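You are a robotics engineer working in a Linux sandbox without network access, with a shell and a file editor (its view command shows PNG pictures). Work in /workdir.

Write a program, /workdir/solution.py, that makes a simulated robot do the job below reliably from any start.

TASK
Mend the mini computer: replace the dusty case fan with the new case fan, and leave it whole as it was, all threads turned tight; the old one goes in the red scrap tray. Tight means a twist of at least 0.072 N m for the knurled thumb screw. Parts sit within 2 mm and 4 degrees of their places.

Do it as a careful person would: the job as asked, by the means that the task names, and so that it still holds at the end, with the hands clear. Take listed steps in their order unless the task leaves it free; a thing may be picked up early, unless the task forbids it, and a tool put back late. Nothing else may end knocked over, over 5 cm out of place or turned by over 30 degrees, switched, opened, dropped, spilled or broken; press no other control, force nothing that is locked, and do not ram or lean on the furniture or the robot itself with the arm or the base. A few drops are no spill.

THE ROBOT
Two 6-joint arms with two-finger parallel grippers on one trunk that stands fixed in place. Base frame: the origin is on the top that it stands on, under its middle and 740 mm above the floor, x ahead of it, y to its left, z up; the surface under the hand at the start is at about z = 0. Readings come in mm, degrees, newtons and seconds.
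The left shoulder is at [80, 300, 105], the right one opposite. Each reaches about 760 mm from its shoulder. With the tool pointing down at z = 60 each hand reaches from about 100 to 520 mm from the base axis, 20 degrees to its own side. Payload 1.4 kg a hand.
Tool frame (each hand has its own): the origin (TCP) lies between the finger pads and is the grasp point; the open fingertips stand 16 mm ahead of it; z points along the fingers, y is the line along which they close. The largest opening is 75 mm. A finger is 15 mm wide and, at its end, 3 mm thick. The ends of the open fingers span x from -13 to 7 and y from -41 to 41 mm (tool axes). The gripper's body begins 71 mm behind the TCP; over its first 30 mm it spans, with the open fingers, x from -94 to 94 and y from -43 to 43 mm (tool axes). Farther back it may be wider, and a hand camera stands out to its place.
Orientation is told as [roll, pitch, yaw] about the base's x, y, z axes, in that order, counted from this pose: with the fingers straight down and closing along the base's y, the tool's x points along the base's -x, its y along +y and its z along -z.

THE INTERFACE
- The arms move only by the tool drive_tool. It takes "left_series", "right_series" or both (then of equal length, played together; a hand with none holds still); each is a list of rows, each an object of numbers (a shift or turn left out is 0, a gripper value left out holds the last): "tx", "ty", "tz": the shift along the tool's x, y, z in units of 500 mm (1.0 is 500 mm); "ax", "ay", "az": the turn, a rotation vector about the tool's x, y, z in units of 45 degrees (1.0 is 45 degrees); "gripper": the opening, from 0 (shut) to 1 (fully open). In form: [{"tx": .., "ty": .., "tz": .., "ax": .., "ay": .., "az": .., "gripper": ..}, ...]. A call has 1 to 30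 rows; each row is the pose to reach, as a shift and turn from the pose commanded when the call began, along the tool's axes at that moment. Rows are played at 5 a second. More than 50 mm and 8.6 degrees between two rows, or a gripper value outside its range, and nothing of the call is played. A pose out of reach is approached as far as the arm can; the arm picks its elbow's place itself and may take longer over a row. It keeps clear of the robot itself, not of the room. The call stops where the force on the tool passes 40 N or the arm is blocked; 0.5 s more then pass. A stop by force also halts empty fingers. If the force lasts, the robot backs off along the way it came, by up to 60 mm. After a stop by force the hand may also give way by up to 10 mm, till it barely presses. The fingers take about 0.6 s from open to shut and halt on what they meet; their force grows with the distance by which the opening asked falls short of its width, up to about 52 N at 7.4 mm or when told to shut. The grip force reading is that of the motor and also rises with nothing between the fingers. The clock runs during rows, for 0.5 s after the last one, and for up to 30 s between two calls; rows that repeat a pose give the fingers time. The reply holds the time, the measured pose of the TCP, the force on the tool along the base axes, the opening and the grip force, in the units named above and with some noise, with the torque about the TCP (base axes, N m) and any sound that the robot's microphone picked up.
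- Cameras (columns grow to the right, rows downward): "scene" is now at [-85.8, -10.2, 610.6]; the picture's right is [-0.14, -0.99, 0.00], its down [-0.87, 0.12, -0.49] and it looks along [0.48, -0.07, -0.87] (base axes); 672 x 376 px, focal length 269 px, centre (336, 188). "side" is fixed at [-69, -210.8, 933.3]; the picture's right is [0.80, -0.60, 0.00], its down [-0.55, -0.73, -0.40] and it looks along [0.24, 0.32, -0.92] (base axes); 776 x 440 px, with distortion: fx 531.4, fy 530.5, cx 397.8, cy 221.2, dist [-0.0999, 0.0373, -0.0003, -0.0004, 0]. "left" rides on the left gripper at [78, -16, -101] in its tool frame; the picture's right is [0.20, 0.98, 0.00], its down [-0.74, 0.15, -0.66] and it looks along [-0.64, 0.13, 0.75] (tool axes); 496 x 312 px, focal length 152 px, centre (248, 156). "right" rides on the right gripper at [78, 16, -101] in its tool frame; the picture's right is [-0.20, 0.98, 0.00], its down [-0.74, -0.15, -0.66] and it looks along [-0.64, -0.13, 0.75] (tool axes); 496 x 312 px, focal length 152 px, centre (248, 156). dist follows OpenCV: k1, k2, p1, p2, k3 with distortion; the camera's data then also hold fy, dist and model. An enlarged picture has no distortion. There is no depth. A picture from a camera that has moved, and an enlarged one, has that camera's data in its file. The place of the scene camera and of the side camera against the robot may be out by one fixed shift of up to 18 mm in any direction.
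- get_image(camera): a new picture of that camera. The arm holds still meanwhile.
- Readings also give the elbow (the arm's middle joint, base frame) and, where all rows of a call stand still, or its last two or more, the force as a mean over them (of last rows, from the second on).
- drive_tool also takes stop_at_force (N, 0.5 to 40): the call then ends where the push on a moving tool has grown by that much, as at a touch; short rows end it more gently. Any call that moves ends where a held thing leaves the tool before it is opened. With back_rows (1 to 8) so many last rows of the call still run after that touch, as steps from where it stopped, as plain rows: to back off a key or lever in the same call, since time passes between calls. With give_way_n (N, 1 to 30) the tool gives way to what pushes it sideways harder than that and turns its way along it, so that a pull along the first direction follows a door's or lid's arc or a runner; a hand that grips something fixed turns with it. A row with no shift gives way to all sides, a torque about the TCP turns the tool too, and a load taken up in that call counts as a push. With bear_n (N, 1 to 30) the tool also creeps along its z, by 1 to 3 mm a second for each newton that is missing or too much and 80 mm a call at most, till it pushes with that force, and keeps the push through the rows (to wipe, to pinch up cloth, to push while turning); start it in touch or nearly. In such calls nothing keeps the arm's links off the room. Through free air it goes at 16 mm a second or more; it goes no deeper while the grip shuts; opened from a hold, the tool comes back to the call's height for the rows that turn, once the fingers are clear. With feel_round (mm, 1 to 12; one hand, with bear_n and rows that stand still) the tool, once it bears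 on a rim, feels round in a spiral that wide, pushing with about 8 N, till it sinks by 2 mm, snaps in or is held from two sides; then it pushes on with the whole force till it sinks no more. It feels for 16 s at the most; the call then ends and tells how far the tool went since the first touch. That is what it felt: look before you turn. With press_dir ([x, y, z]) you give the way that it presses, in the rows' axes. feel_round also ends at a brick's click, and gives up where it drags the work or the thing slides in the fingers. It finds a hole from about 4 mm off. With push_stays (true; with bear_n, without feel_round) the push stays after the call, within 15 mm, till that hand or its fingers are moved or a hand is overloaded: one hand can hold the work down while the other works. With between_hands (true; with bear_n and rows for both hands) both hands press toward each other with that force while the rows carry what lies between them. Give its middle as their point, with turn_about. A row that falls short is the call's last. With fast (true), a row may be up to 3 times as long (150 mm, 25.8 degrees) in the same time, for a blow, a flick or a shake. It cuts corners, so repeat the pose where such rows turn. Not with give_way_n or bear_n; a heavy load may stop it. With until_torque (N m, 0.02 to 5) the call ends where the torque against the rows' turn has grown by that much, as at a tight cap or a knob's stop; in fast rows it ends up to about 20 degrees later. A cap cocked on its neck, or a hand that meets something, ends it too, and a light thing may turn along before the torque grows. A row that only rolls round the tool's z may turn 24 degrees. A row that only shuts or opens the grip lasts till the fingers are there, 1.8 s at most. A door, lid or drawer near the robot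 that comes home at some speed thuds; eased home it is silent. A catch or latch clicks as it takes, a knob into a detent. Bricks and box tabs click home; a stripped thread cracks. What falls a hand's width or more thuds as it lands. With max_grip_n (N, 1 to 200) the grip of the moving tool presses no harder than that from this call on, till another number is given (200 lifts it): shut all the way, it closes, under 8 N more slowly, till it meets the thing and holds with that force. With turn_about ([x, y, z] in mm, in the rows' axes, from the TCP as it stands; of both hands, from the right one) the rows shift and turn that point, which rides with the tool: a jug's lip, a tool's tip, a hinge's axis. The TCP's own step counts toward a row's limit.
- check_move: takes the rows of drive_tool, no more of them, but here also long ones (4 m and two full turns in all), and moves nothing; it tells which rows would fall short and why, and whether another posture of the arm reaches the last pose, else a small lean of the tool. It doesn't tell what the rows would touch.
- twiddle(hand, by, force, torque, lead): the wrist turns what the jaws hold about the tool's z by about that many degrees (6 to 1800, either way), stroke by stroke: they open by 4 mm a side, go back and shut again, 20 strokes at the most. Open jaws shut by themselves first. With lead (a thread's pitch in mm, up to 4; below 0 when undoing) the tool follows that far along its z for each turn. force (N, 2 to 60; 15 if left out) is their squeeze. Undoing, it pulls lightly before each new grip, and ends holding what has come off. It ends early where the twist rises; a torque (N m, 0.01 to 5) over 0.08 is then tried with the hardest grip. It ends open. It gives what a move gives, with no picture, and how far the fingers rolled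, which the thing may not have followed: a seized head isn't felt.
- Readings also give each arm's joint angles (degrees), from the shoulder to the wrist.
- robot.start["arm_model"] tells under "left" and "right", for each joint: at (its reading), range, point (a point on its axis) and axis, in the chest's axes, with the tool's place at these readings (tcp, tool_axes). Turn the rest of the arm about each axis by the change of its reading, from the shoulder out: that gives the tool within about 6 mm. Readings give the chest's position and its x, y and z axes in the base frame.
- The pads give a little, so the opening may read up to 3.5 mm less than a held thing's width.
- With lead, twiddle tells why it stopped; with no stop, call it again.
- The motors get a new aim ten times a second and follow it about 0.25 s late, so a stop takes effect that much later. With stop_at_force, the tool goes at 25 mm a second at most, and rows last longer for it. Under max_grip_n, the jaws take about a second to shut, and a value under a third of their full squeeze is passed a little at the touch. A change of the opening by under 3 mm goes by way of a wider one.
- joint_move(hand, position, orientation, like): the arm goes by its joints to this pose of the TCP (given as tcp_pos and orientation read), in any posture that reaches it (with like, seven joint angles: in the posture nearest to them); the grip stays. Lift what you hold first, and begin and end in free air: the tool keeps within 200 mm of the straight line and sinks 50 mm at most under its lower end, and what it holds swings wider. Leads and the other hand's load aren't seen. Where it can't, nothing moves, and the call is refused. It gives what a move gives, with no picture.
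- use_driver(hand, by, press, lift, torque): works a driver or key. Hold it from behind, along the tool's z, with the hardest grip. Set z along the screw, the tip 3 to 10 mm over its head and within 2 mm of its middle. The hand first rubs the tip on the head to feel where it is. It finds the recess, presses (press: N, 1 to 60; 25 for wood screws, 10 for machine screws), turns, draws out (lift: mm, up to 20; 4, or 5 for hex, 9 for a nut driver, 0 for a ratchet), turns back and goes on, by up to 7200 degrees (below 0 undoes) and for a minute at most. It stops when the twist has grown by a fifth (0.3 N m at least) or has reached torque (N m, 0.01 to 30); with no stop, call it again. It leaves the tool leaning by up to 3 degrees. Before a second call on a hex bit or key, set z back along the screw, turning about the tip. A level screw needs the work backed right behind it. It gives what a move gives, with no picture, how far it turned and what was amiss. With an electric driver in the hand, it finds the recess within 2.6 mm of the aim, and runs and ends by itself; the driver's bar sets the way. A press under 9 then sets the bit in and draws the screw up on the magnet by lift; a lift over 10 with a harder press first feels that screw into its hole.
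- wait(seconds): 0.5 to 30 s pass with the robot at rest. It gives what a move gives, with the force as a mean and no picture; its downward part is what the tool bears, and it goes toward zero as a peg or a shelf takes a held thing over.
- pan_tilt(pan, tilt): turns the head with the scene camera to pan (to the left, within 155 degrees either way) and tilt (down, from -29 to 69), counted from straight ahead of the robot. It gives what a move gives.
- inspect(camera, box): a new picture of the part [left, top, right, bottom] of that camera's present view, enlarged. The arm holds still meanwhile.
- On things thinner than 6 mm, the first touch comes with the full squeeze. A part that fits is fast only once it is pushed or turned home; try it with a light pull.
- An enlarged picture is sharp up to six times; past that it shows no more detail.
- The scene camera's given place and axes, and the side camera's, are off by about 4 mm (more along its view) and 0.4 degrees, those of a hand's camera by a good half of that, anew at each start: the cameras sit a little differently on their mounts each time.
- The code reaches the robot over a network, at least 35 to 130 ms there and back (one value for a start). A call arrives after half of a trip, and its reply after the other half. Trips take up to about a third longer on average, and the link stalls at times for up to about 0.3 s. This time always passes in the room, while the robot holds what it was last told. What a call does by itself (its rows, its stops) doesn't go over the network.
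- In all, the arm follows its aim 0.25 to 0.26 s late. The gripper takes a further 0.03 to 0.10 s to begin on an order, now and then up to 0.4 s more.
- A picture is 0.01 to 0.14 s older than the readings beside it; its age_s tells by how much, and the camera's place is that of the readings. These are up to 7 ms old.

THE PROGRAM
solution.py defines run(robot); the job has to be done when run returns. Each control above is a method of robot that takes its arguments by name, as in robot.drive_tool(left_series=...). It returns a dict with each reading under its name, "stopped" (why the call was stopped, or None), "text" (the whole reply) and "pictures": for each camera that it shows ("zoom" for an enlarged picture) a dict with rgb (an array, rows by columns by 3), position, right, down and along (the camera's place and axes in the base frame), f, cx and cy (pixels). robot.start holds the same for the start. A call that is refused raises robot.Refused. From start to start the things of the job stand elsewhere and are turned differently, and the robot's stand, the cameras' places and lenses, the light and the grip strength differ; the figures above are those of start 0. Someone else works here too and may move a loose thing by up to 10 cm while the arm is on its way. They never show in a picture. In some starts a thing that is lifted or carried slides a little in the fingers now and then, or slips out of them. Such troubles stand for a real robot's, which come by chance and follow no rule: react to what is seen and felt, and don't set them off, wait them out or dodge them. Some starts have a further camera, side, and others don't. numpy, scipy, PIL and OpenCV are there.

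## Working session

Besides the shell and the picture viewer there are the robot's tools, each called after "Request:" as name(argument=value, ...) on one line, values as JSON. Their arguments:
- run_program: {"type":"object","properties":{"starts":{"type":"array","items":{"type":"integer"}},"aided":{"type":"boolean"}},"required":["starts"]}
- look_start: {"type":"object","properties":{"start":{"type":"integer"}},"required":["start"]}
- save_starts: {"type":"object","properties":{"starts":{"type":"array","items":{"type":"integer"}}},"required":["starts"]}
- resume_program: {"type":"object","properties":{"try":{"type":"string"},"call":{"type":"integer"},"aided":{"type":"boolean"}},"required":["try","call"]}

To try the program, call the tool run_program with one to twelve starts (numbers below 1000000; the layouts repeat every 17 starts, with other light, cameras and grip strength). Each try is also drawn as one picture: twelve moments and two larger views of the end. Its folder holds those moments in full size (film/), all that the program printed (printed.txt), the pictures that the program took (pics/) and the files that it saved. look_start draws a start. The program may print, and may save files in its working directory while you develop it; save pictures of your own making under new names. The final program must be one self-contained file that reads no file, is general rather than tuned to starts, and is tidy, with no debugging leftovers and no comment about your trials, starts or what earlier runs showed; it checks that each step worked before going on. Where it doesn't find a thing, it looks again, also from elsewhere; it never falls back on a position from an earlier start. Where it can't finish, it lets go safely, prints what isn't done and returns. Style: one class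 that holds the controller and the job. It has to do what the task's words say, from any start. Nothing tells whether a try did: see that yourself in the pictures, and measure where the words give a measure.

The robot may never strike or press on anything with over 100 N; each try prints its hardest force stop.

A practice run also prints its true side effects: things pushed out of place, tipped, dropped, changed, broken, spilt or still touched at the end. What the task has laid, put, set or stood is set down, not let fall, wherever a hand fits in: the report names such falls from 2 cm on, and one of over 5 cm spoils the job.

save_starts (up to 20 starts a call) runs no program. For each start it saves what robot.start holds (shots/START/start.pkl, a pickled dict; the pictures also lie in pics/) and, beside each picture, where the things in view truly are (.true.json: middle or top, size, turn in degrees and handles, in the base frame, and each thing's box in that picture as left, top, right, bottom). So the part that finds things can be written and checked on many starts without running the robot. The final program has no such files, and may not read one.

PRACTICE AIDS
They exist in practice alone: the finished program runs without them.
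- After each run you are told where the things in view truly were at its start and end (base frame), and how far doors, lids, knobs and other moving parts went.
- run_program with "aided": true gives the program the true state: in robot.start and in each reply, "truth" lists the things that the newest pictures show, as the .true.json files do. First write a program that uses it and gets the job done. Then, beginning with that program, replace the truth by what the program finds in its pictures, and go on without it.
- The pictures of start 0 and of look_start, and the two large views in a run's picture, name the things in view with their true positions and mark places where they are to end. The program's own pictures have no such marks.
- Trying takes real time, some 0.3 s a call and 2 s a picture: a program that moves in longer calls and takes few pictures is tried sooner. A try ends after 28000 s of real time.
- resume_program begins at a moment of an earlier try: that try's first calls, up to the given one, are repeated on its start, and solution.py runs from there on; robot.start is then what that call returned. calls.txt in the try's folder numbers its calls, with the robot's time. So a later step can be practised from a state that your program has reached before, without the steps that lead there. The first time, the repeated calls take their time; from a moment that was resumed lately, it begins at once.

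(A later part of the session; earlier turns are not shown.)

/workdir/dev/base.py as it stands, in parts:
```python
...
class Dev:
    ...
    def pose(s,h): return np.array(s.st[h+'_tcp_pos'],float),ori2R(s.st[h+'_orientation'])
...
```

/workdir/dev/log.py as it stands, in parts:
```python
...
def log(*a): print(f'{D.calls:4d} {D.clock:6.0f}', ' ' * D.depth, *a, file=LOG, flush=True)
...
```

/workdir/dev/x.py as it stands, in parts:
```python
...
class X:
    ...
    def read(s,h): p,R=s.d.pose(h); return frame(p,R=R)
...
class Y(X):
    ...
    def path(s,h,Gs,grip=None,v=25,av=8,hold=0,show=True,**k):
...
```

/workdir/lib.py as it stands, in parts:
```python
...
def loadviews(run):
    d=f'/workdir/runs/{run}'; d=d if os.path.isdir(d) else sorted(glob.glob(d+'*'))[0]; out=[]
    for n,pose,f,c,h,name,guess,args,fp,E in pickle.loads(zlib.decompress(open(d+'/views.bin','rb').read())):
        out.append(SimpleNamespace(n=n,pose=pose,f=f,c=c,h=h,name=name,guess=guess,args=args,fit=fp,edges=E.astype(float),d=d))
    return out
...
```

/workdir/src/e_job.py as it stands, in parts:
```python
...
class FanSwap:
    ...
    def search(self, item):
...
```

Request:
run_program(starts=[54,56,59,100,101,107,111,112,116,117,118,119], aided=true)

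```text
start 54: the program ran to its end; ended at 1321 s after 790 calls; force stops 0; side effects: none; picture: runs/041_start54/film.png
truly, at the start (base frame, mm): new case fan middle [208.0, 189.0, 5.0], turned 86.0 degrees; mini computer lid middle [265.0, 30.0, 63.0], turned -90.0 degrees; knurled thumb screw middle [206.0, -29.0, 63.0], turned -90.0 degrees; scrap top [240.0, -170.0, 4.0], turned -90.0 degrees; green cross screwdriver middle [381.0, 385.0, 70.0], turned -90.0 degrees; screwdriver foot middle [380.0, 385.0, 20.0], turned -90.0 degrees; netbook blower middle [288.0, 380.0, 4.0], turned -90.0 degrees; red scrap tray middle [240.0, -170.0, 15.0], turned -90.0 degrees; screw rail middle [200.0, 365.0, 9.0], turned -90.0 degrees; flat netbook battery middle [290.0, 492.0, 17.0], turned 0.0 degrees; battery rest middle [290.0, 485.0, 6.0], turned 0.0 degrees; leaflet middle [485.0, 26.0, 133.0], turned -94.0 degrees; mini computer middle [265.0, 30.0, 29.0], turned -90.0 degrees; black pack lid middle [345.0, -660.0, 14.0], turned -90.0 degrees; nickel contact plate middle [167.0, -590.0, 15.0], turned -90.0 degrees; green guard board middle [222.0, -650.0, 15.0], turned -90.0 degrees
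truly, at the end (base frame, mm): new case fan middle [243.0, 41.0, 25.0], turned -180.0 degrees; mini computer lid middle [266.0, 30.0, 63.0], turned -89.0 degrees; knurled thumb screw middle [207.0, -31.0, 63.0], turned 44.0 degrees; dusty case fan middle [240.0, -169.0, 9.0], turned -90.0 degrees; scrap top [240.0, -170.0, 4.0], turned -90.0 degrees; nickel contact plate middle [167.0, -630.0, 15.0], turned -90.0 degrees; nickel contact plate middle [167.0, -670.0, 15.0], turned -90.0 degrees; nickel contact plate middle [167.0, -590.0, 15.0], turned -90.0 degrees; slotted parts block middle [182.0, -650.0, 7.0], turned -90.0 degrees; green guard board middle [222.0, -650.0, 15.0], turned -90.0 degrees; blue netbook middle [285.0, 700.0, 13.0], turned -90.0 degrees; flat netbook battery middle [290.0, 492.0, 17.0], turned 0.0 degrees; battery rest middle [290.0, 485.0, 6.0], turned 0.0 degrees; black pack lid middle [345.0, -660.0, 14.0], turned -90.0 degrees; screw rail middle [200.0, 365.0, 9.0], turned -90.0 degrees; netbook blower middle [288.0, 380.0, 4.0], turned -90.0 degrees
The thumb screw bears 0.23 N m.
Done.

start 56: the program ran to its end; ended at 1344 s after 794 calls; force stops 0; side effects: none; picture: runs/041_start56/film.png
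truly, at the start (base frame, mm): new case fan middle [129.0, 14.0, 5.0], turned 44.0 degrees; mini computer lid middle [265.0, -70.0, 63.0], turned -90.0 degrees; knurled thumb screw middle [206.0, -129.0, 63.0], turned -90.0 degrees; scrap top [240.0, -270.0, 4.0], turned -90.0 degrees; green cross screwdriver middle [381.0, 285.0, 70.0], turned -90.0 degrees; screwdriver foot middle [380.0, 285.0, 20.0], turned -90.0 degrees; red scrap tray middle [240.0, -270.0, 15.0], turned -90.0 degrees; netbook blower middle [288.0, 280.0, 4.0], turned -90.0 degrees; flat netbook battery middle [290.0, 392.0, 17.0], turned 0.0 degrees; screw rail middle [200.0, 265.0, 9.0], turned -90.0 degrees; leaflet middle [469.0, -98.0, 133.0], turned -88.0 degrees; mini computer middle [265.0, -70.0, 29.0], turned -90.0 degrees; leaflet middle [539.0, 600.0, 133.0], turned -90.0 degrees; blue netbook middle [285.0, 600.0, 13.0], turned -90.0 degrees; nickel contact plate middle [167.0, -690.0, 15.0], turned -90.0 degrees
truly, at the end (base frame, mm): new case fan middle [243.0, -59.0, 25.0], turned 1.0 degrees; mini computer lid middle [265.0, -71.0, 63.0], turned -90.0 degrees; knurled thumb screw middle [206.0, -131.0, 63.0], turned 26.0 degrees; dusty case fan middle [241.0, -269.0, 9.0], turned -90.0 degrees; scrap top [240.0, -270.0, 4.0], turned -90.0 degrees; nickel contact plate middle [167.0, -690.0, 15.0], turned -90.0 degrees; nickel contact plate middle [167.0, -730.0, 15.0], turned -90.0 degrees; nickel contact plate middle [167.0, -770.0, 15.0], turned -90.0 degrees; slotted parts block middle [182.0, -750.0, 7.0], turned -90.0 degrees; green guard board middle [222.0, -750.0, 15.0], turned -90.0 degrees; blue netbook middle [285.0, 600.0, 13.0], turned -90.0 degrees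; black pack lid middle [345.0, -760.0, 14.0], turned -90.0 degrees; flat netbook battery middle [290.0, 392.0, 17.0], turned 0.0 degrees; screw rail middle [200.0, 265.0, 9.0], turned -90.0 degrees
The thumb screw bears 0.26 N m.
Done.

start 59: the program ran to its end; ended at 1553 s after 1020 calls; force stops 0; side effects: none; picture: runs/041_start59/film.png
truly, at the start (base frame, mm): new case fan middle [111.0, 14.0, 5.0], turned 134.0 degrees; mini computer lid middle [265.0, 80.0, 63.0], turned -90.0 degrees; knurled thumb screw middle [206.0, 21.0, 63.0], turned -90.0 degrees; scrap top [240.0, -120.0, 4.0], turned -90.0 degrees; green cross screwdriver middle [381.0, 435.0, 70.0], turned -90.0 degrees; silver cross screw middle [200.0, 373.0, 18.0], turned -90.0 degrees; netbook blower middle [288.0, 430.0, 4.0], turned -90.0 degrees; silver cross screw middle [200.0, 401.0, 18.0], turned -90.0 degrees; screwdriver foot middle [380.0, 435.0, 20.0], turned -90.0 degrees; screw rail middle [200.0, 415.0, 9.0], turned -90.0 degrees; silver cross screw middle [200.0, 429.0, 18.0], turned -90.0 degrees; silver cross screw middle [200.0, 457.0, 18.0], turned -90.0 degrees; mini computer middle [265.0, 80.0, 29.0], turned -90.0 degrees; flat netbook battery middle [290.0, 542.0, 17.0], turned 0.0 degrees; red scrap tray middle [240.0, -120.0, 15.0], turned -90.0 degrees; battery rest middle [290.0, 535.0, 6.0], turned 0.0 degrees
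truly, at the end (base frame, mm): new case fan middle [243.0, 91.0, 25.0], turned 91.0 degrees; mini computer lid middle [265.0, 79.0, 63.0], turned -89.0 degrees; knurled thumb screw middle [207.0, 20.0, 63.0], turned 58.0 degrees; dusty case fan middle [239.0, -120.0, 9.0], turned -90.0 degrees; scrap top [240.0, -120.0, 4.0], turned -90.0 degrees; nickel contact plate middle [167.0, -620.0, 15.0], turned -90.0 degrees; nickel contact plate middle [167.0, -580.0, 15.0], turned -90.0 degrees; slotted parts block middle [182.0, -600.0, 7.0], turned -90.0 degrees; nickel contact plate middle [167.0, -540.0, 15.0], turned -90.0 degrees; green guard board middle [222.0, -600.0, 15.0], turned -90.0 degrees; silver cross screw middle [200.0, 457.0, 18.0], turned -90.0 degrees; silver cross screw middle [200.0, 429.0, 18.0], turned -90.0 degrees; flat netbook battery middle [290.0, 542.0, 17.0], turned 0.0 degrees; battery rest middle [290.0, 535.0, 6.0], turned 0.0 degrees; screw rail middle [200.0, 415.0, 9.0], turned -90.0 degrees; silver cross screw middle [200.0, 401.0, 18.0], turned -90.0 degrees
Trouble: the lid does not go on.
The thumb screw bears 0.20 N m.
Done.

start 100: the program ran to its end; ended at 1399 s after 852 calls; force stops 0; side effects: none; picture: runs/041_start100/film.png
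truly, at the start (base frame, mm): new case fan middle [166.0, 122.0, 5.0], turned -142.0 degrees; mini computer lid middle [215.0, -20.0, 63.0], turned -90.0 degrees; knurled thumb screw middle [156.0, -79.0, 63.0], turned -90.0 degrees; scrap top [165.0, -176.0, 4.0], turned 91.0 degrees; green cross screwdriver middle [331.0, 335.0, 70.0], turned -90.0 degrees; screwdriver foot middle [330.0, 335.0, 20.0], turned -90.0 degrees; netbook blower middle [238.0, 330.0, 4.0], turned -90.0 degrees; red scrap tray middle [165.0, -176.0, 15.0], turned 91.0 degrees; flat netbook battery middle [240.0, 442.0, 17.0], turned 0.0 degrees; leaflet middle [427.0, -64.0, 133.0], turned -88.0 degrees; screw rail middle [150.0, 315.0, 9.0], turned -90.0 degrees; mini computer middle [215.0, -20.0, 29.0], turned -90.0 degrees; leaflet middle [489.0, 650.0, 133.0], turned -90.0 degrees; blue netbook middle [235.0, 650.0, 13.0], turned -90.0 degrees; nickel contact plate middle [117.0, -640.0, 15.0], turned -90.0 degrees; black pack lid middle [295.0, -710.0, 14.0], turned -90.0 degrees
truly, at the end (base frame, mm): new case fan middle [193.0, -7.0, 25.0], turned 180.0 degrees; mini computer lid middle [215.0, -19.0, 63.0], turned -90.0 degrees; knurled thumb screw middle [156.0, -79.0, 63.0], turned 34.0 degrees; dusty case fan middle [165.0, -176.0, 9.0], turned 1.0 degrees; scrap top [165.0, -176.0, 4.0], turned 91.0 degrees; nickel contact plate middle [117.0, -640.0, 15.0], turned -90.0 degrees; nickel contact plate middle [117.0, -680.0, 15.0], turned -90.0 degrees; nickel contact plate middle [117.0, -720.0, 15.0], turned -90.0 degrees; slotted parts block middle [132.0, -700.0, 7.0], turned -90.0 degrees; green guard board middle [172.0, -700.0, 15.0], turned -90.0 degrees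; blue netbook middle [235.0, 650.0, 13.0], turned -90.0 degrees; black pack lid middle [295.0, -710.0, 14.0], turned -90.0 degrees; flat netbook battery middle [240.0, 442.0, 17.0], turned 0.0 degrees; screw rail middle [150.0, 315.0, 9.0], turned -90.0 degrees; netbook blower middle [238.0, 330.0, 4.0], turned -90.0 degrees; green cross screwdriver middle [331.0, 335.0, 70.0], turned -90.0 degrees
The thumb screw bears 0.22 N m.
Done.

start 101: the program ran to its end; ended at 1276 s after 781 calls; force stops 0; side effects: none; picture: runs/041_start101/film.png
truly, at the start (base frame, mm): new case fan middle [271.0, 202.0, 5.0], turned -161.0 degrees; mini computer lid middle [265.0, 30.0, 63.0], turned -90.0 degrees; knurled thumb screw middle [206.0, -29.0, 63.0], turned -90.0 degrees; scrap top [240.0, -170.0, 4.0], turned -90.0 degrees; green cross screwdriver middle [381.0, 385.0, 70.0], turned -90.0 degrees; screwdriver foot middle [380.0, 385.0, 20.0], turned -90.0 degrees; netbook blower middle [288.0, 380.0, 4.0], turned -90.0 degrees; red scrap tray middle [240.0, -170.0, 15.0], turned -90.0 degrees; screw rail middle [200.0, 365.0, 9.0], turned -90.0 degrees; flat netbook battery middle [290.0, 492.0, 17.0], turned 0.0 degrees; battery rest middle [290.0, 485.0, 6.0], turned 0.0 degrees; leaflet middle [486.0, -15.0, 133.0], turned -93.0 degrees; mini computer middle [265.0, 30.0, 29.0], turned -90.0 degrees; black pack lid middle [345.0, -660.0, 14.0], turned -90.0 degrees; nickel contact plate middle [167.0, -590.0, 15.0], turned -90.0 degrees; green guard board middle [222.0, -650.0, 15.0], turned -90.0 degrees
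truly, at the end (base frame, mm): new case fan middle [243.0, 42.0, 25.0], turned -180.0 degrees; mini computer lid middle [265.0, 30.0, 63.0], turned -90.0 degrees; knurled thumb screw middle [206.0, -29.0, 63.0], turned 25.0 degrees; dusty case fan middle [238.0, -170.0, 9.0], turned -90.0 degrees; scrap top [240.0, -170.0, 4.0], turned -90.0 degrees; nickel contact plate middle [167.0, -630.0, 15.0], turned -90.0 degrees; nickel contact plate middle [167.0, -670.0, 15.0], turned -90.0 degrees; nickel contact plate middle [167.0, -590.0, 15.0], turned -90.0 degrees; slotted parts block middle [182.0, -650.0, 7.0], turned -90.0 degrees; green guard board middle [222.0, -650.0, 15.0], turned -90.0 degrees; blue netbook middle [285.0, 700.0, 13.0], turned -90.0 degrees; flat netbook battery middle [290.0, 492.0, 17.0], turned 0.0 degrees; battery rest middle [290.0, 485.0, 6.0], turned 0.0 degrees; black pack lid middle [345.0, -660.0, 14.0], turned -90.0 degrees; screw rail middle [200.0, 365.0, 9.0], turned -90.0 degrees; netbook blower middle [288.0, 380.0, 4.0], turned -90.0 degrees
The thumb screw bears 0.23 N m.
Done.

start 107: the program ran to its end; ended at 1290 s after 788 calls; force stops 0; side effects: none; picture: runs/041_start107/film.png
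truly, at the start (base frame, mm): new case fan middle [129.0, 14.0, 5.0], turned 44.0 degrees; mini computer lid middle [265.0, -70.0, 63.0], turned -90.0 degrees; knurled thumb screw middle [206.0, -129.0, 63.0], turned -90.0 degrees; scrap top [240.0, -270.0, 4.0], turned -90.0 degrees; green cross screwdriver middle [381.0, 285.0, 70.0], turned -90.0 degrees; screwdriver foot middle [380.0, 285.0, 20.0], turned -90.0 degrees; red scrap tray middle [240.0, -270.0, 15.0], turned -90.0 degrees; netbook blower middle [288.0, 280.0, 4.0], turned -90.0 degrees; flat netbook battery middle [290.0, 392.0, 17.0], turned 0.0 degrees; screw rail middle [200.0, 265.0, 9.0], turned -90.0 degrees; leaflet middle [469.0, -98.0, 133.0], turned -88.0 degrees; mini computer middle [265.0, -70.0, 29.0], turned -90.0 degrees; leaflet middle [539.0, 600.0, 133.0], turned -90.0 degrees; blue netbook middle [285.0, 600.0, 13.0], turned -90.0 degrees; nickel contact plate middle [167.0, -690.0, 15.0], turned -90.0 degrees
truly, at the end (base frame, mm): new case fan middle [243.0, -60.0, 25.0], turned -89.0 degrees; mini computer lid middle [266.0, -71.0, 63.0], turned -89.0 degrees; knurled thumb screw middle [207.0, -131.0, 63.0], turned 24.0 degrees; dusty case fan middle [240.0, -269.0, 9.0], turned -90.0 degrees; scrap top [240.0, -270.0, 4.0], turned -90.0 degrees; nickel contact plate middle [167.0, -690.0, 15.0], turned -90.0 degrees; nickel contact plate middle [167.0, -730.0, 15.0], turned -90.0 degrees; nickel contact plate middle [167.0, -770.0, 15.0], turned -90.0 degrees; slotted parts block middle [182.0, -750.0, 7.0], turned -90.0 degrees; green guard board middle [222.0, -750.0, 15.0], turned -90.0 degrees; blue netbook middle [285.0, 600.0, 13.0], turned -90.0 degrees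; black pack lid middle [345.0, -760.0, 14.0], turned -90.0 degrees; flat netbook battery middle [290.0, 392.0, 17.0], turned 0.0 degrees; screw rail middle [200.0, 265.0, 9.0], turned -90.0 degrees
The thumb screw bears 0.19 N m.
Done.

start 111: the program ran to its end; ended at 1499 s after 1005 calls; force stops 0; side effects: none; picture: runs/041_start111/film.png
truly, at the start (base frame, mm): new case fan middle [204.0, 158.0, 5.0], turned -32.0 degrees; mini computer lid middle [265.0, 30.0, 63.0], turned -90.0 degrees; knurled thumb screw middle [206.0, -29.0, 63.0], turned -90.0 degrees; scrap top [240.0, -170.0, 4.0], turned -90.0 degrees; green cross screwdriver middle [381.0, 385.0, 70.0], turned -90.0 degrees; screwdriver foot middle [380.0, 385.0, 20.0], turned -90.0 degrees; netbook blower middle [288.0, 380.0, 4.0], turned -90.0 degrees; red scrap tray middle [240.0, -170.0, 15.0], turned -90.0 degrees; screw rail middle [200.0, 365.0, 9.0], turned -90.0 degrees; flat netbook battery middle [290.0, 492.0, 17.0], turned 0.0 degrees; battery rest middle [290.0, 485.0, 6.0], turned 0.0 degrees; leaflet middle [466.0, -4.0, 133.0], turned -86.0 degrees; mini computer middle [265.0, 30.0, 29.0], turned -90.0 degrees; black pack lid middle [345.0, -660.0, 14.0], turned -90.0 degrees; nickel contact plate middle [167.0, -590.0, 15.0], turned -90.0 degrees; green guard board middle [222.0, -650.0, 15.0], turned -90.0 degrees
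truly, at the end (base frame, mm): new case fan middle [242.0, 43.0, 25.0], turned 89.0 degrees; mini computer lid middle [264.0, 31.0, 63.0], turned -90.0 degrees; knurled thumb screw middle [205.0, -28.0, 63.0], turned 42.0 degrees; dusty case fan middle [242.0, -168.0, 9.0], turned -90.0 degrees; scrap top [240.0, -170.0, 4.0], turned -90.0 degrees; nickel contact plate middle [167.0, -630.0, 15.0], turned -90.0 degrees; nickel contact plate middle [167.0, -590.0, 15.0], turned -90.0 degrees; nickel contact plate middle [167.0, -670.0, 15.0], turned -90.0 degrees; slotted parts block middle [182.0, -650.0, 7.0], turned -90.0 degrees; green guard board middle [222.0, -650.0, 15.0], turned -90.0 degrees; blue netbook middle [285.0, 700.0, 13.0], turned -90.0 degrees; black pack lid middle [345.0, -660.0, 14.0], turned -90.0 degrees; flat netbook battery middle [290.0, 492.0, 17.0], turned 0.0 degrees; battery rest middle [290.0, 485.0, 6.0], turned 0.0 degrees; screw rail middle [200.0, 365.0, 9.0], turned -90.0 degrees; netbook blower middle [288.0, 380.0, 4.0], turned -90.0 degrees
Trouble: the new fan is not where it was.
The thumb screw bears 0.22 N m.
Done.

start 112: the program ran to its end; ended at 2587 s after 1932 calls; force stops 0; side effects: pc screw on the floor; picture: runs/041_start112/film.png
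truly, at the start (base frame, mm): new case fan middle [224.0, 220.0, 5.0], turned -164.0 degrees; mini computer lid middle [265.0, 30.0, 63.0], turned -90.0 degrees; knurled thumb screw middle [206.0, -29.0, 63.0], turned -90.0 degrees; scrap top [240.0, -170.0, 4.0], turned -90.0 degrees; green cross screwdriver middle [381.0, 385.0, 70.0], turned -90.0 degrees; screwdriver foot middle [380.0, 385.0, 20.0], turned -90.0 degrees; netbook blower middle [288.0, 380.0, 4.0], turned -90.0 degrees; red scrap tray middle [240.0, -170.0, 15.0], turned -90.0 degrees; screw rail middle [200.0, 365.0, 9.0], turned -90.0 degrees; flat netbook battery middle [290.0, 492.0, 17.0], turned 0.0 degrees; battery rest middle [290.0, 485.0, 6.0], turned 0.0 degrees; leaflet middle [475.0, 15.0, 133.0], turned -93.0 degrees; mini computer middle [265.0, 30.0, 29.0], turned -90.0 degrees; black pack lid middle [345.0, -660.0, 14.0], turned -90.0 degrees; nickel contact plate middle [167.0, -590.0, 15.0], turned -90.0 degrees; green guard board middle [222.0, -650.0, 15.0], turned -90.0 degrees
truly, at the end (base frame, mm): new case fan middle [256.0, 30.0, 25.0], turned -178.0 degrees; mini computer lid middle [278.0, 19.0, 63.0], turned -88.0 degrees; knurled thumb screw middle [231.0, -254.0, -732.0], turned 99.0 degrees; dusty case fan middle [240.0, -168.0, 9.0], turned -89.0 degrees; scrap top [239.0, -170.0, 4.0], turned -90.0 degrees; mini computer middle [278.0, 19.0, 29.0], turned -88.0 degrees; leaflet middle [476.0, 15.0, 133.0], turned -93.0 degrees; nickel contact plate middle [167.0, -630.0, 15.0], turned -90.0 degrees; nickel contact plate middle [167.0, -670.0, 15.0], turned -90.0 degrees; nickel contact plate middle [167.0, -590.0, 15.0], turned -90.0 degrees; red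 scrap tray middle [239.0, -170.0, 15.0], turned -90.0 degrees; slotted parts block middle [182.0, -650.0, 7.0], turned -90.0 degrees; green guard board middle [222.0, -650.0, 15.0], turned -90.0 degrees; black pack lid middle [345.0, -660.0, 14.0], turned -90.0 degrees; screw rail middle [200.0, 365.0, 9.0], turned -90.0 degrees; netbook blower middle [288.0, 380.0, 4.0], turned -90.0 degrees
Trouble: the fingers did not get the lid.
Trouble: the right arm did not arrive: stopped in row 18 (right hand): the held thing left the tool; the commanded pose is now the measured one.
Trouble: the left arm did not arrive: stopped in row 10 (left hand): the held thing left the tool; the commanded pose is now the measured one.
Trouble: the left arm did not arrive: stopped in row 12 (left hand): the held thing left the tool; the commanded pose is now the measured one.
Trouble: the air duct is not where it was.
Trouble: the fingers did not get the air duct.
Trouble: the fingers did not get the air duct.
Trouble: the fingers did not get the air duct.
Trouble: the left arm did not arrive: stopped in row 11 (left hand): the held thing left the tool; the commanded pose is now the measured one.
Trouble: the fingers did not get the air duct.
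Trouble: the lid does not go on.
Trouble: the lid does not go on.
Trouble: the lid does not go on.
Trouble: the lid does not go on.
Trouble: the lid is not where it was.
Trouble: the lid is not where it was.
Trouble: the lid is not where it was.
Trouble: the lid does not go on.
Trouble: there is no free place for the lid.
Trouble: there is no free place for the lid.
Trouble: there is no free place for the lid.
Trouble: there is no free place for the lid.
Trouble: there is no free place for the lid.
Trouble: there is no free place for the lid.
Trouble: there is no free place for the lid.
Trouble: there is no free place for the lid.
Not done: fit the lid; tighten the thumb screw; look the work over.

start 116: the program ran to its end; ended at 1361 s after 859 calls; force stops 0; side effects: none; picture: runs/041_start116/film.png
truly, at the start (base frame, mm): new case fan middle [143.0, 201.0, 5.0], turned 112.0 degrees; mini computer lid middle [215.0, -20.0, 63.0], turned -90.0 degrees; knurled thumb screw middle [156.0, -79.0, 63.0], turned -90.0 degrees; scrap top [190.0, -220.0, 4.0], turned -90.0 degrees; green cross screwdriver middle [331.0, 335.0, 70.0], turned -90.0 degrees; screwdriver foot middle [330.0, 335.0, 20.0], turned -90.0 degrees; red scrap tray middle [190.0, -220.0, 15.0], turned -90.0 degrees; netbook blower middle [238.0, 330.0, 4.0], turned -90.0 degrees; flat netbook battery middle [240.0, 442.0, 17.0], turned 0.0 degrees; leaflet middle [410.0, -73.0, 133.0], turned -89.0 degrees; screw rail middle [150.0, 315.0, 9.0], turned -90.0 degrees; mini computer middle [215.0, -20.0, 29.0], turned -90.0 degrees; leaflet middle [489.0, 650.0, 133.0], turned -90.0 degrees; blue netbook middle [235.0, 650.0, 13.0], turned -90.0 degrees;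 nickel contact plate middle [117.0, -640.0, 15.0], turned -90.0 degrees; black pack lid middle [295.0, -710.0, 14.0], turned -90.0 degrees
truly, at the end (base frame, mm): new case fan middle [192.0, -8.0, 25.0], turned 90.0 degrees; mini computer lid middle [214.0, -21.0, 63.0], turned -90.0 degrees; knurled thumb screw middle [155.0, -80.0, 63.0], turned 67.0 degrees; dusty case fan middle [188.0, -220.0, 9.0], turned -90.0 degrees; scrap top [190.0, -220.0, 4.0], turned -90.0 degrees; nickel contact plate middle [117.0, -640.0, 15.0], turned -90.0 degrees; nickel contact plate middle [117.0, -680.0, 15.0], turned -90.0 degrees; nickel contact plate middle [117.0, -720.0, 15.0], turned -90.0 degrees; slotted parts block middle [132.0, -700.0, 7.0], turned -90.0 degrees; green guard board middle [172.0, -700.0, 15.0], turned -90.0 degrees; blue netbook middle [235.0, 650.0, 13.0], turned -90.0 degrees; flat netbook battery middle [240.0, 442.0, 17.0], turned 0.0 degrees; black pack lid middle [295.0, -710.0, 14.0], turned -90.0 degrees; screw rail middle [150.0, 315.0, 9.0], turned -90.0 degrees; netbook blower middle [238.0, 330.0, 4.0], turned -90.0 degrees; green cross screwdriver middle [331.0, 335.0, 70.0], turned -90.0 degrees
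The thumb screw bears 0.19 N m.
Done.

start 117: the program ran to its end; ended at 1502 s after 970 calls; force stops 0; side effects: none; picture: runs/041_start117/film.png
truly, at the start (base frame, mm): new case fan middle [166.0, 122.0, 5.0], turned -142.0 degrees; mini computer lid middle [215.0, -20.0, 63.0], turned -90.0 degrees; knurled thumb screw middle [156.0, -79.0, 63.0], turned -90.0 degrees; scrap top [165.0, -176.0, 4.0], turned 91.0 degrees; green cross screwdriver middle [331.0, 335.0, 70.0], turned -90.0 degrees; screwdriver foot middle [330.0, 335.0, 20.0], turned -90.0 degrees; netbook blower middle [238.0, 330.0, 4.0], turned -90.0 degrees; red scrap tray middle [165.0, -176.0, 15.0], turned 91.0 degrees; flat netbook battery middle [240.0, 442.0, 17.0], turned 0.0 degrees; leaflet middle [427.0, -64.0, 133.0], turned -88.0 degrees; screw rail middle [150.0, 315.0, 9.0], turned -90.0 degrees; mini computer middle [215.0, -20.0, 29.0], turned -90.0 degrees; leaflet middle [489.0, 650.0, 133.0], turned -90.0 degrees; blue netbook middle [235.0, 650.0, 13.0], turned -90.0 degrees; nickel contact plate middle [117.0, -640.0, 15.0], turned -90.0 degrees; black pack lid middle [295.0, -710.0, 14.0], turned -90.0 degrees
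truly, at the end (base frame, mm): new case fan middle [193.0, -8.0, 25.0], turned 90.0 degrees; mini computer lid middle [214.0, -20.0, 63.0], turned -90.0 degrees; knurled thumb screw middle [156.0, -80.0, 63.0], turned 33.0 degrees; dusty case fan middle [165.0, -177.0, 9.0], turned 1.0 degrees; scrap top [165.0, -176.0, 4.0], turned 90.0 degrees; nickel contact plate middle [117.0, -640.0, 15.0], turned -90.0 degrees; nickel contact plate middle [117.0, -680.0, 15.0], turned -90.0 degrees; nickel contact plate middle [117.0, -720.0, 15.0], turned -90.0 degrees; slotted parts block middle [132.0, -700.0, 7.0], turned -90.0 degrees; green guard board middle [172.0, -700.0, 15.0], turned -90.0 degrees; blue netbook middle [235.0, 650.0, 13.0], turned -90.0 degrees; black pack lid middle [295.0, -710.0, 14.0], turned -90.0 degrees; flat netbook battery middle [240.0, 442.0, 17.0], turned 0.0 degrees; screw rail middle [150.0, 315.0, 9.0], turned -90.0 degrees; netbook blower middle [238.0, 330.0, 4.0], turned -90.0 degrees; green cross screwdriver middle [331.0, 335.0, 70.0], turned -90.0 degrees
Trouble: the drive bridge does not come up freely.
Trouble: the drive bridge is not where it was.
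The thumb screw bears 0.20 N m.
Done.

start 118: the program ran to its end; ended at 1404 s after 832 calls; force stops 0; side effects: none; picture: runs/041_start118/film.png
truly, at the start (base frame, mm): new case fan middle [271.0, 202.0, 5.0], turned -161.0 degrees; mini computer lid middle [265.0, 30.0, 63.0], turned -90.0 degrees; knurled thumb screw middle [206.0, -29.0, 63.0], turned -90.0 degrees; scrap top [240.0, -170.0, 4.0], turned -90.0 degrees; green cross screwdriver middle [381.0, 385.0, 70.0], turned -90.0 degrees; screwdriver foot middle [380.0, 385.0, 20.0], turned -90.0 degrees; netbook blower middle [288.0, 380.0, 4.0], turned -90.0 degrees; red scrap tray middle [240.0, -170.0, 15.0], turned -90.0 degrees; screw rail middle [200.0, 365.0, 9.0], turned -90.0 degrees; flat netbook battery middle [290.0, 492.0, 17.0], turned 0.0 degrees; battery rest middle [290.0, 485.0, 6.0], turned 0.0 degrees; leaflet middle [486.0, -15.0, 133.0], turned -93.0 degrees; mini computer middle [265.0, 30.0, 29.0], turned -90.0 degrees; black pack lid middle [345.0, -660.0, 14.0], turned -90.0 degrees; nickel contact plate middle [167.0, -590.0, 15.0], turned -90.0 degrees; green guard board middle [222.0, -650.0, 15.0], turned -90.0 degrees
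truly, at the end (base frame, mm): new case fan middle [243.0, 43.0, 25.0], turned 179.0 degrees; mini computer lid middle [265.0, 31.0, 63.0], turned -90.0 degrees; knurled thumb screw middle [205.0, -28.0, 63.0], turned 51.0 degrees; dusty case fan middle [240.0, -170.0, 9.0], turned -90.0 degrees; scrap top [240.0, -170.0, 4.0], turned -90.0 degrees; nickel contact plate middle [167.0, -630.0, 15.0], turned -90.0 degrees; nickel contact plate middle [167.0, -670.0, 15.0], turned -90.0 degrees; nickel contact plate middle [167.0, -590.0, 15.0], turned -90.0 degrees; slotted parts block middle [182.0, -650.0, 7.0], turned -90.0 degrees; green guard board middle [222.0, -650.0, 15.0], turned -90.0 degrees; blue netbook middle [285.0, 700.0, 13.0], turned -90.0 degrees; flat netbook battery middle [290.0, 492.0, 17.0], turned 0.0 degrees; battery rest middle [290.0, 485.0, 6.0], turned 0.0 degrees; black pack lid middle [345.0, -660.0, 14.0], turned -90.0 degrees; screw rail middle [200.0, 365.0, 9.0], turned -90.0 degrees; netbook blower middle [288.0, 380.0, 4.0], turned -90.0 degrees
The thumb screw bears 0.22 N m.
Done.

start 119: the program ran to its end; ended at 1303 s after 793 calls; force stops 0; side effects: none; picture: runs/041_start119/film.png
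truly, at the start (base frame, mm): new case fan middle [181.0, 214.0, 5.0], turned 88.0 degrees; mini computer lid middle [265.0, 30.0, 63.0], turned -90.0 degrees; knurled thumb screw middle [206.0, -29.0, 63.0], turned -90.0 degrees; scrap top [240.0, -170.0, 4.0], turned -90.0 degrees; green cross screwdriver middle [381.0, 385.0, 70.0], turned -90.0 degrees; netbook blower middle [288.0, 380.0, 4.0], turned -90.0 degrees; screwdriver foot middle [380.0, 385.0, 20.0], turned -90.0 degrees; silver cross screw middle [200.0, 379.0, 18.0], turned -90.0 degrees; screw rail middle [200.0, 365.0, 9.0], turned -90.0 degrees; silver cross screw middle [200.0, 407.0, 18.0], turned -90.0 degrees; flat netbook battery middle [290.0, 492.0, 17.0], turned 0.0 degrees; battery rest middle [290.0, 485.0, 6.0], turned 0.0 degrees; red scrap tray middle [240.0, -170.0, 15.0], turned -90.0 degrees; leaflet middle [476.0, 68.0, 133.0], turned -91.0 degrees; mini computer middle [265.0, 30.0, 29.0], turned -90.0 degrees; black pack lid middle [345.0, -660.0, 14.0], turned -90.0 degrees
truly, at the end (base frame, mm): new case fan middle [242.0, 42.0, 25.0], turned 90.0 degrees; mini computer lid middle [264.0, 30.0, 63.0], turned -90.0 degrees; knurled thumb screw middle [205.0, -28.0, 63.0], turned 27.0 degrees; dusty case fan middle [242.0, -170.0, 9.0], turned -90.0 degrees; scrap top [240.0, -170.0, 4.0], turned -90.0 degrees; nickel contact plate middle [167.0, -630.0, 15.0], turned -90.0 degrees; nickel contact plate middle [167.0, -670.0, 15.0], turned -90.0 degrees; nickel contact plate middle [167.0, -590.0, 15.0], turned -90.0 degrees; slotted parts block middle [182.0, -650.0, 7.0], turned -90.0 degrees; green guard board middle [222.0, -650.0, 15.0], turned -90.0 degrees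; blue netbook middle [285.0, 700.0, 13.0], turned -90.0 degrees; silver cross screw middle [200.0, 407.0, 18.0], turned -90.0 degrees; black pack lid middle [345.0, -660.0, 14.0], turned -90.0 degrees; flat netbook battery middle [290.0, 492.0, 17.0], turned 0.0 degrees; battery rest middle [290.0, 485.0, 6.0], turned 0.0 degrees; silver cross screw middle [200.0, 379.0, 18.0], turned -90.0 degrees
The thumb screw bears 0.29 N m.
Done.
```

```bash
cd /workdir; cp -r src src_041; for f in runs/041*/log.txt; do echo -n "$(basename $(dirname $f)): "; grep -o "steer_screw -> [A-Za-z]*" $f | cut -c16 | tr -d '\n'; echo -n " | "; done; echo; n=$(grep -m1 "CLOSE_LID" runs/041_start59/log.txt | awk '{print $1}'); W=150 ./L 041_start59/ $n $((n+42)) | sed -E 's/TRUTH .*lid\[/T lid[/; s/; (dusty|compu|tray|duct|bridg)[^;]*//g; s/ hits [0-9\/]*//; s/ [0-9.]+s$//; s/fit [0-9]+ //' | cut -d' ' -f2,4-
```

```text
041_start100: FT | 041_start101: T | 041_start107: T | 041_start111: T | 041_start112: FFFFFFFFFFFFFFFFFFFFFFFFFFFFFF | 041_start116: FT | 041_start117: FT | 041_start118: FT | 041_start119: T | 041_start54: T | 041_start56: T | 041_start59: FFFFFFFT | 
679 CLOSE_LID right 
680 glide miss [1.4 -0.3 -1.5 6.3 -3.4 -0.7]
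681 right lid r6 share 0.84 (261.1,87.8,105.8 y0.5 t6.3) d [-0.3 -0.1 0.3 -0.3 0.1 -0.]
682 scene computer r8 share 0.93 (258.0,83.6,-0.1 y1.0 t0.6) d [-0.3 -1.3 -0. 0. 0. -0.2]
683 glide miss [-0.5 -1.3 -1.7 1.6 -1.1 -0.2]
684 right lid r6 share 0.93 (258.9,84.9,71.7 y1.0 t1.6) d [0.4 0. -0.4 0.2 -0. 0.]
685 glide miss [1.2 1.5 -0.5 1.4 -0.9 -0.1]
686 right lid r6 share 0.91 (259.6,87.6,66.8 y1.1 t0.9) d [-0.4 -0. 0.3 -0.1 0.1 0.1]
687 right thumb screw r8 share 0.87 (200.7,28.6,64.3 y1.1 t0.9) d [-1.1 1.1 0. -0. -0. -0.]
688 scene thumb screw r8 share 0.91 (200.4,27.6,64.3 y1.1 t0.9) d [-1.5 0.2 -0. 0. 0. 0.]
689 right thumb screw r8 share 0.87 (200.7,28.6,64.3 y1.1 t0.9) d [-1.1 1.1 0. 0. 0. 0.]
689 NUDGE right [-0.02,-1.83,-1.20] 
691 scene thumb screw r8 share 0.85 (197.5,23.2,61.0 y1.1 t0.4) d [-1.4 0.3 -0. 0. 0. 0.]
692 right thumb screw r8 share 0.83 (197.9,23.9,61.0 y1.1 t0.4) d [-1.1 1.1 0. 0. 0. 0.]
692 NUDGE right [1.43,0.41,-1.20] 
694 scene thumb screw r8 share 0.84 (197.6,23.1,61.4 y1.3 t0.2) d [-2. -0.3 -0. 0. 0. 0.]
695 right thumb screw r8 share 0.78 (198.5,24.5,61.4 y1.3 t0.2) d [-1.1 1.1 0. 0. 0. 0.]
695 NUDGE right [1.39,0.45,-1.20] 
697 scene thumb screw r8 share 0.87 (199.3,24.9,62.4 y1.3 t0.3) d [-1.5 0.1 -0. 0. 0. 0.]
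698 right thumb screw r8 share 0.82 (199.8,25.8,62.4 y1.3 t0.3) d [-1.1 1.1 0. 0. 0. 0.]
698 NUDGE right [0.51,-0.46,-1.20] 
700 scene thumb screw r8 share 0.85 (199.3,23.5,60.2 y1.3 t0.2) d [-1.3 0.4 -0. 0. 0. 0.]
701 right thumb screw r8 share 0.80 (199.5,24.2,60.2 y1.3 t0.2) d [-1.1 1.1 0. 0. 0. 0.]
701 NUDGE right [0.52,0.24,-1.20] 
703 scene thumb screw r8 share 0.89 (199.6,23.9,59.9 y1.3 t0.2) d [-1.4 0.1 0. 0. 0. 0.]
704 right thumb screw r8 share 0.79 (200.0,24.9,59.9 y1.3 t0.2) d [-1.1 1.1 0. 0. 0. 0.]
704 NUDGE right [0.35,0.06,-1.20] 
706 scene thumb screw r8 share 0.88 (199.7,23.8,59.8 y1.3 t0.2) d [-1.5 -0. 0. 0. 0. 0.]
707 right thumb screw r8 share 0.78 (200.1,24.9,59.8 y1.3 t0.2) d [-1.1 1.1 0. 0. 0. 0.]
707 NUDGE right [0.30,0.08,-1.20] 
709 scene thumb screw r8 share 0.89 (200.1,24.1,59.3 y1.3 t0.2) d [-1.4 -0.1 -0. 0. 0. 0.]
710 right thumb screw r8 share 0.85 (200.4,25.3,59.3 y1.3 t0.2) d [-1.1 1.1 0. 0. 0. 0.]
710 NUDGE right [0.12,-0.07,-1.20] 
712 scene thumb screw r8 share 0.88 (200.4,24.2,57.0 y1.3 t0.2) d [-1.2 0.2 0. 0. 0. 0.]
713 right thumb screw r8 share 0.87 (200.4,25.1,57.0 y1.3 t0.2) d [-1.2 1.1 -0. 0. 0. 0.]
713 NUDGE right [-0.01,-0.09,-1.20] 
715 scene thumb screw r8 share 0.88 (199.9,23.9,56.5 y1.4 t0.2) d [-1.5 0.3 -0. 0. 0. 0.]
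716 right thumb screw r8 share 0.79 (200.4,25.0,56.5 y1.4 t0.2) d [-1. 1.4 -0. 0. 0. 0.]
716 NUDGE right [0.20,0.06,-1.20] 
718 scene thumb screw r8 share 0.88 (201.8,24.0,52.8 y1.4 t0.3) d [1.2 0. 0. 0. 0. 0.]
719 right thumb screw r8 share 0.71 (201.5,21.9,52.8 y1.4 t0.3) d [0.9 -2.1 0. 0. 0. 0.]
719 steer_screw -> False
719 T lid[265,80,63]y-90; screw[206,21,67]y107
721 feel miss [-0.9 -0.8 -3. 0.5 -0.3 0.1]
```

```bash
cd /workdir && cat > t19.py <<'E'
from lib import *
import re
for d in sorted(glob.glob('runs/03[46]_*')+glob.glob('runs/04[1-9]_*')+glob.glob('runs/05*')):
    if len(sys.argv)>1 and not d[5:].startswith(sys.argv[1]): continue
    if not os.path.exists(d+'/log.txt') or '036_start40' in d: continue
    L=open(d+'/log.txt').read().split('\n'); R=None; out=[]; start=0
    for i,l in enumerate(L):
        if re.search(r'scene computer r8',l): start=int(l.split()[0])
        if 'steer_screw ->' in l:
            R=R or loadviews(d[5:]+'/'); n=int(l.split()[0])
            H=[r for r in R if start<r.n<=n and r.name=='thumb screw' and r.pose[2,3]<400]; h=H[-1]
            p=(h.fit-h.guess)[:2,3]-(H[0].fit-H[0].guess)[:2,3]; ray=h.guess[:3,3]+(0,0,24)-h.pose[:3,3]; s=ray[:2]/-ray[2]
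            rise=p@s/(s@s); side=(s[0]*p[1]-s[1]*p[0])/norm(s)
            t=re.search(r'lid\[.*?, .*?, (\d+)\].*screw\[.*?, .*?, (-?\d+)\]y-?\d+(t\d+)?',L[i+1])
            out.append(f"{l.split()[-1][0]} z{H[-2].guess[2,3]-50:.1f}>{h.guess[2,3]-50:.1f} r{rise:.1f} s{side:.1f} "+(f"[{int(t[1])-63},{int(t[2])-63}{t[3] or ''}]" if t else '?'))
    if out: print(d[5:].replace('start',''),f'cot{norm(s):.1f}',' | '.join(out[:9]))
E
python t19.py
```

```text
034_19 cot0.8 F z8.6>8.0 r1.7 s-1.7 [5,8t5] | T z6.0>5.1 r-0.4 s0.3 [2,4]
034_21 cot0.4 F z7.4>6.4 r3.2 s0.9 [5,8t1] | F z6.5>4.9 r3.5 s0.6 [4,6t1] | T z5.2>4.2 r1.4 s-0.2 [3,4]
034_23 cot0.8 T z4.4>3.7 r1.3 s0.7 [2,4]
034_24 cot0.4 F z7.0>5.2 r4.9 s0.9 [4,8] | T z5.6>4.7 r-0.1 s0.1 [2,4]
034_25 cot0.7 T z5.6>2.9 r1.7 s0.4 [2,4]
034_26 cot0.7 T z6.1>4.4 r-0.4 s0.5 [2,4]
034_28 cot0.7 F z8.5>7.8 r1.0 s1.6 [6,8t5] | T z7.6>6.3 r-0.1 s0.1 [3,4]
034_29 cot0.7 T z5.3>4.0 r1.3 s0.3 [2,4]
034_30 cot0.7 T z6.1>4.9 r-0.0 s-0.5 [3,4]
034_31 cot0.7 F z9.2>6.9 r-7.2 s1.5 [4,7t25] | F z10.1>9.3 r-2.4 s0.3 [7,8t4] | T z5.9>4.8 r0.5 s0.3 [2,4]
034_32 cot0.8 T z5.4>4.6 r1.1 s0.3 [2,4]
036_36 cot0.4 T z6.4>4.2 r1.0 s0.7 [3,4]
036_37 cot0.4 T z7.5>4.6 r0.9 s-0.3 [4,4]
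036_38 cot0.5 T z5.6>4.2 r1.5 s0.3 [3,4]
036_39 cot0.5 T z6.6>5.0 r2.6 s-0.2 [2,4]
036_42 cot0.5 T z6.3>5.0 r0.7 s-1.1 [6,4]
036_43 cot0.8 F z8.8>8.0 r-0.1 s-1.7 [7,8t7] | T z5.6>3.7 r0.3 s0.5 [2,4]
036_48 cot0.7 T z7.1>4.8 r0.1 s0.1 [3,4]
041_100 cot0.8 F z8.8>7.5 r2.8 s-0.5 [4,8t2] | T z5.6>4.2 r0.4 s0.4 [1,4]
041_101 cot0.8 T z5.9>5.2 r0.6 s-0.3 [2,4]
041_107 cot0.8 T z5.7>4.8 r0.7 s0.8 [2,4]
041_111 cot0.7 T z6.0>4.2 r-0.1 s0.4 [3,4]
041_112 cot0.4 F z16.5>16.5 r-0.4 s-0.7 [14,-795t90] | F z15.9>15.9 r0.1 s-0.4 [14,-795t90] | F z15.6>15.6 r4.3 s13.5 [14,-795t90] | F z15.7>15.7 r2.5 s8.2 [14,-795t90] | F z15.7>15.7 r4.3 s12.2 [13,-795t90] | F z15.9>15.9 r-0.1 s2.2 [14,-795t90] | F z15.8>15.8 r1.8 s-0.1 [14,-795t90] | F z16.5>16.5 r-1.8 s0.3 [14,-795t90] | F z16.6>16.6 r-0.3 s0.4 [14,-795t90]
041_116 cot0.8 F z8.0>7.6 r1.6 s-1.8 [4,8t6] | T z6.4>4.7 r1.1 s0.4 [2,4]
041_117 cot0.7 F z8.4>6.7 r3.7 s0.4 [4,8t2] | T z5.9>4.1 r0.8 s-0.2 [2,4]
041_118 cot0.8 F z6.5>3.8 r-8.7 s2.3 [1,7t24] | T z6.9>5.1 r0.4 s0.3 [2,4]
041_119 cot0.8 T z6.1>5.1 r0.1 s0.2 [2,4]
041_54 cot0.8 T z5.9>5.3 r1.2 s0.2 [2,4]
041_56 cot0.8 T z6.1>4.7 r1.4 s-0.2 [2,4]
041_59 cot0.7 F z6.5>2.8 r4.7 s1.1 [0,4] | F z6.7>6.7 r0.0 s-0.0 [12,5t5] | F z9.3>6.5 r11.3 s-0.3 [11,7t29] | F z8.1>8.1 r0.3 s-0.6 [13,8t30] | F z8.3>8.3 r-0.4 s-0.2 [13,8t30] | F z7.2>6.0 r-10.0 s1.0 [10,5t30] | F z9.1>7.7 r-4.2 s2.3 [6,7t17] | T z7.1>4.4 r0.5 s0.1 [3,4]
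```

```bash
cd /workdir && cat > t20.py <<'E'
from lib import *
import re
for d in sorted(glob.glob('runs/03[46]_*')+glob.glob('runs/04[1-9]_*')+glob.glob('runs/05*')):
    if len(sys.argv)>1 and not d[5:].startswith(sys.argv[1]): continue
    if not os.path.exists(d+'/log.txt') or '036_start40' in d or '041_start112' in d: continue
    L=open(d+'/log.txt').read().split('\n'); seq=[]; k=0
    for i,l in enumerate(L):
        if 'scene computer r8' in l: seq=[]
        m=re.search(r'scene thumb screw r8.*?\(.*?,.*?,([\d.]+) ',l)
        if m: z=float(m[1])-50
        m=re.search(r'NUDGE \w+ \[(.*?),(.*?),',l)
        if m: seq.append((z,-2*float(m[1]),-2*float(m[2])))
        if 'steer_screw ->' in l:
            k+=1
            if k<3: print(d[5:].replace('start',''),l.split()[-1][0],' '.join(f'{a:.1f}:({x:.1f},{y:.1f})' for a,x,y in seq if 7.2<a<11.5))
E
python t20.py | sort -k2,2 -s | cut -c1-110
```

```text
034_19 F 10.0:(1.0,-0.1) 8.6:(-0.2,-0.6)
034_21 F 10.8:(0.7,0.1) 9.7:(0.7,0.1) 8.8:(0.7,0.2) 7.4:(1.5,0.1)
034_21 F 10.0:(-0.9,0.3) 9.6:(-0.6,-0.1) 8.1:(-0.2,-0.3)
034_24 F 10.5:(0.3,0.7) 9.4:(0.3,0.5) 8.9:(0.6,0.3) 8.4:(0.9,0.4)
034_28 F 11.3:(0.5,-0.6) 10.9:(0.7,-0.3) 8.5:(1.2,0.1)
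034_31 F 9.5:(-0.5,-0.6) 9.2:(-0.2,0.9)
034_31 F 10.1:(-0.4,-1.1)
036_43 F 10.7:(1.8,-0.4) 8.8:(0.9,-0.8)
041_100 F 10.4:(0.3,0.7) 10.1:(-0.3,0.4) 8.8:(-1.1,-0.7)
041_116 F 10.7:(-0.3,-0.2) 10.7:(-0.3,-0.3) 9.2:(0.5,0.3) 8.0:(-0.2,-0.0)
041_117 F 11.3:(0.6,0.0) 10.7:(0.3,-0.2) 9.2:(0.3,-0.5) 8.4:(1.2,1.1)
041_118 F 9.4:(0.3,-0.2) 8.6:(0.5,0.8) 7.2:(1.4,0.2)
041_59 F 11.0:(-2.9,-0.8) 11.4:(-2.8,-0.9) 10.2:(-1.0,-0.5) 9.9:(-0.7,-0.1) 9.8:(-0.6,-0.2) 9.3:(-0.2,0.1)
041_59 F 
034_19 T 10.8:(0.3,0.1) 7.7:(-0.4,0.4)
034_23 T 11.2:(0.5,0.3) 9.9:(-0.0,-0.2) 8.9:(-0.3,-0.2) 8.7:(-0.3,-0.2) 8.1:(0.6,0.1)
034_24 T 11.4:(0.6,-0.2) 10.0:(-0.5,0.5) 8.8:(0.2,0.2) 8.6:(0.3,0.0)
034_25 T 11.4:(-0.9,1.0) 11.3:(-0.7,1.1) 8.5:(-0.1,-0.5) 7.4:(-0.3,0.3)
034_26 T 10.6:(0.2,-0.1) 9.5:(0.1,0.1) 7.7:(-0.2,0.4) 7.2:(-0.1,0.4)
034_28 T 10.8:(-0.7,-0.5) 9.8:(-0.3,-0.0) 10.0:(-0.1,0.4) 8.7:(-0.2,0.7) 7.6:(-0.0,0.4)
034_29 T 10.5:(-0.6,0.3) 9.3:(-0.1,0.3) 7.5:(-0.5,-0.0) 7.2:(-0.5,0.0)
034_30 T 10.6:(-0.2,0.7) 9.1:(-0.4,0.6) 8.2:(-0.1,0.7) 7.8:(0.0,0.6)
034_32 T 11.2:(0.2,-0.2) 9.9:(0.2,-0.3) 9.0:(0.4,0.1)
036_36 T 11.0:(0.2,-0.2) 9.6:(-0.1,-0.5) 8.6:(0.1,0.0)
036_37 T 11.1:(-0.6,-2.5) 11.2:(-0.3,-0.1) 7.9:(-0.1,-0.3) 8.0:(-0.1,-0.1) 7.5:(-0.2,0.3)
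036_38 T 11.4:(0.7,0.4) 9.2:(-0.3,0.5) 7.9:(0.1,-0.0) 7.2:(-0.0,-0.3)
036_39 T 10.8:(0.6,0.3) 9.0:(0.3,-0.4) 8.7:(-0.1,0.1) 7.8:(-0.1,0.3)
036_42 T 10.9:(1.3,-1.0) 9.9:(0.9,-1.0) 8.6:(-0.7,-0.1)
036_43 T 11.3:(-0.1,-0.0) 9.8:(0.2,0.4) 8.7:(0.0,0.5) 8.1:(-0.2,0.2)
036_48 T 11.3:(-0.4,0.9) 10.1:(-0.1,0.9) 8.9:(0.0,0.1) 8.3:(-0.2,-0.2)
041_100 T 10.4:(-0.5,0.8) 9.0:(-0.6,0.1) 8.4:(0.2,-0.0) 8.1:(0.5,-0.2)
041_101 T 8.5:(-0.9,0.1) 7.9:(-0.1,0.1)
041_107 T 9.7:(-0.2,0.5) 9.1:(-0.2,0.5) 7.5:(-0.2,0.5)
041_111 T 11.2:(-0.4,-0.4) 10.9:(0.2,0.2) 11.4:(1.4,1.5) 9.6:(-0.1,-0.4) 8.8:(0.0,-0.3) 7.2:(0.2,-0.0)
041_116 T 11.2:(-0.3,0.3) 10.6:(-0.0,0.5) 9.5:(0.1,-0.1) 8.0:(1.0,-0.2)
041_117 T 10.1:(0.3,0.0) 9.6:(0.5,0.3) 7.2:(-0.8,-1.8)
041_118 T 10.9:(-0.7,0.4) 9.5:(-0.8,0.0) 9.4:(-0.7,0.5) 8.0:(-0.3,0.7)
041_119 T 10.5:(0.1,-0.5) 9.4:(0.5,-0.3) 7.7:(0.4,-1.2)
041_54 T 10.8:(-0.1,0.6) 9.3:(-0.7,0.1) 7.3:(-0.7,0.3)
041_56 T 9.7:(-0.8,-0.4) 9.3:(-0.4,0.2) 8.1:(-0.4,0.3)
```

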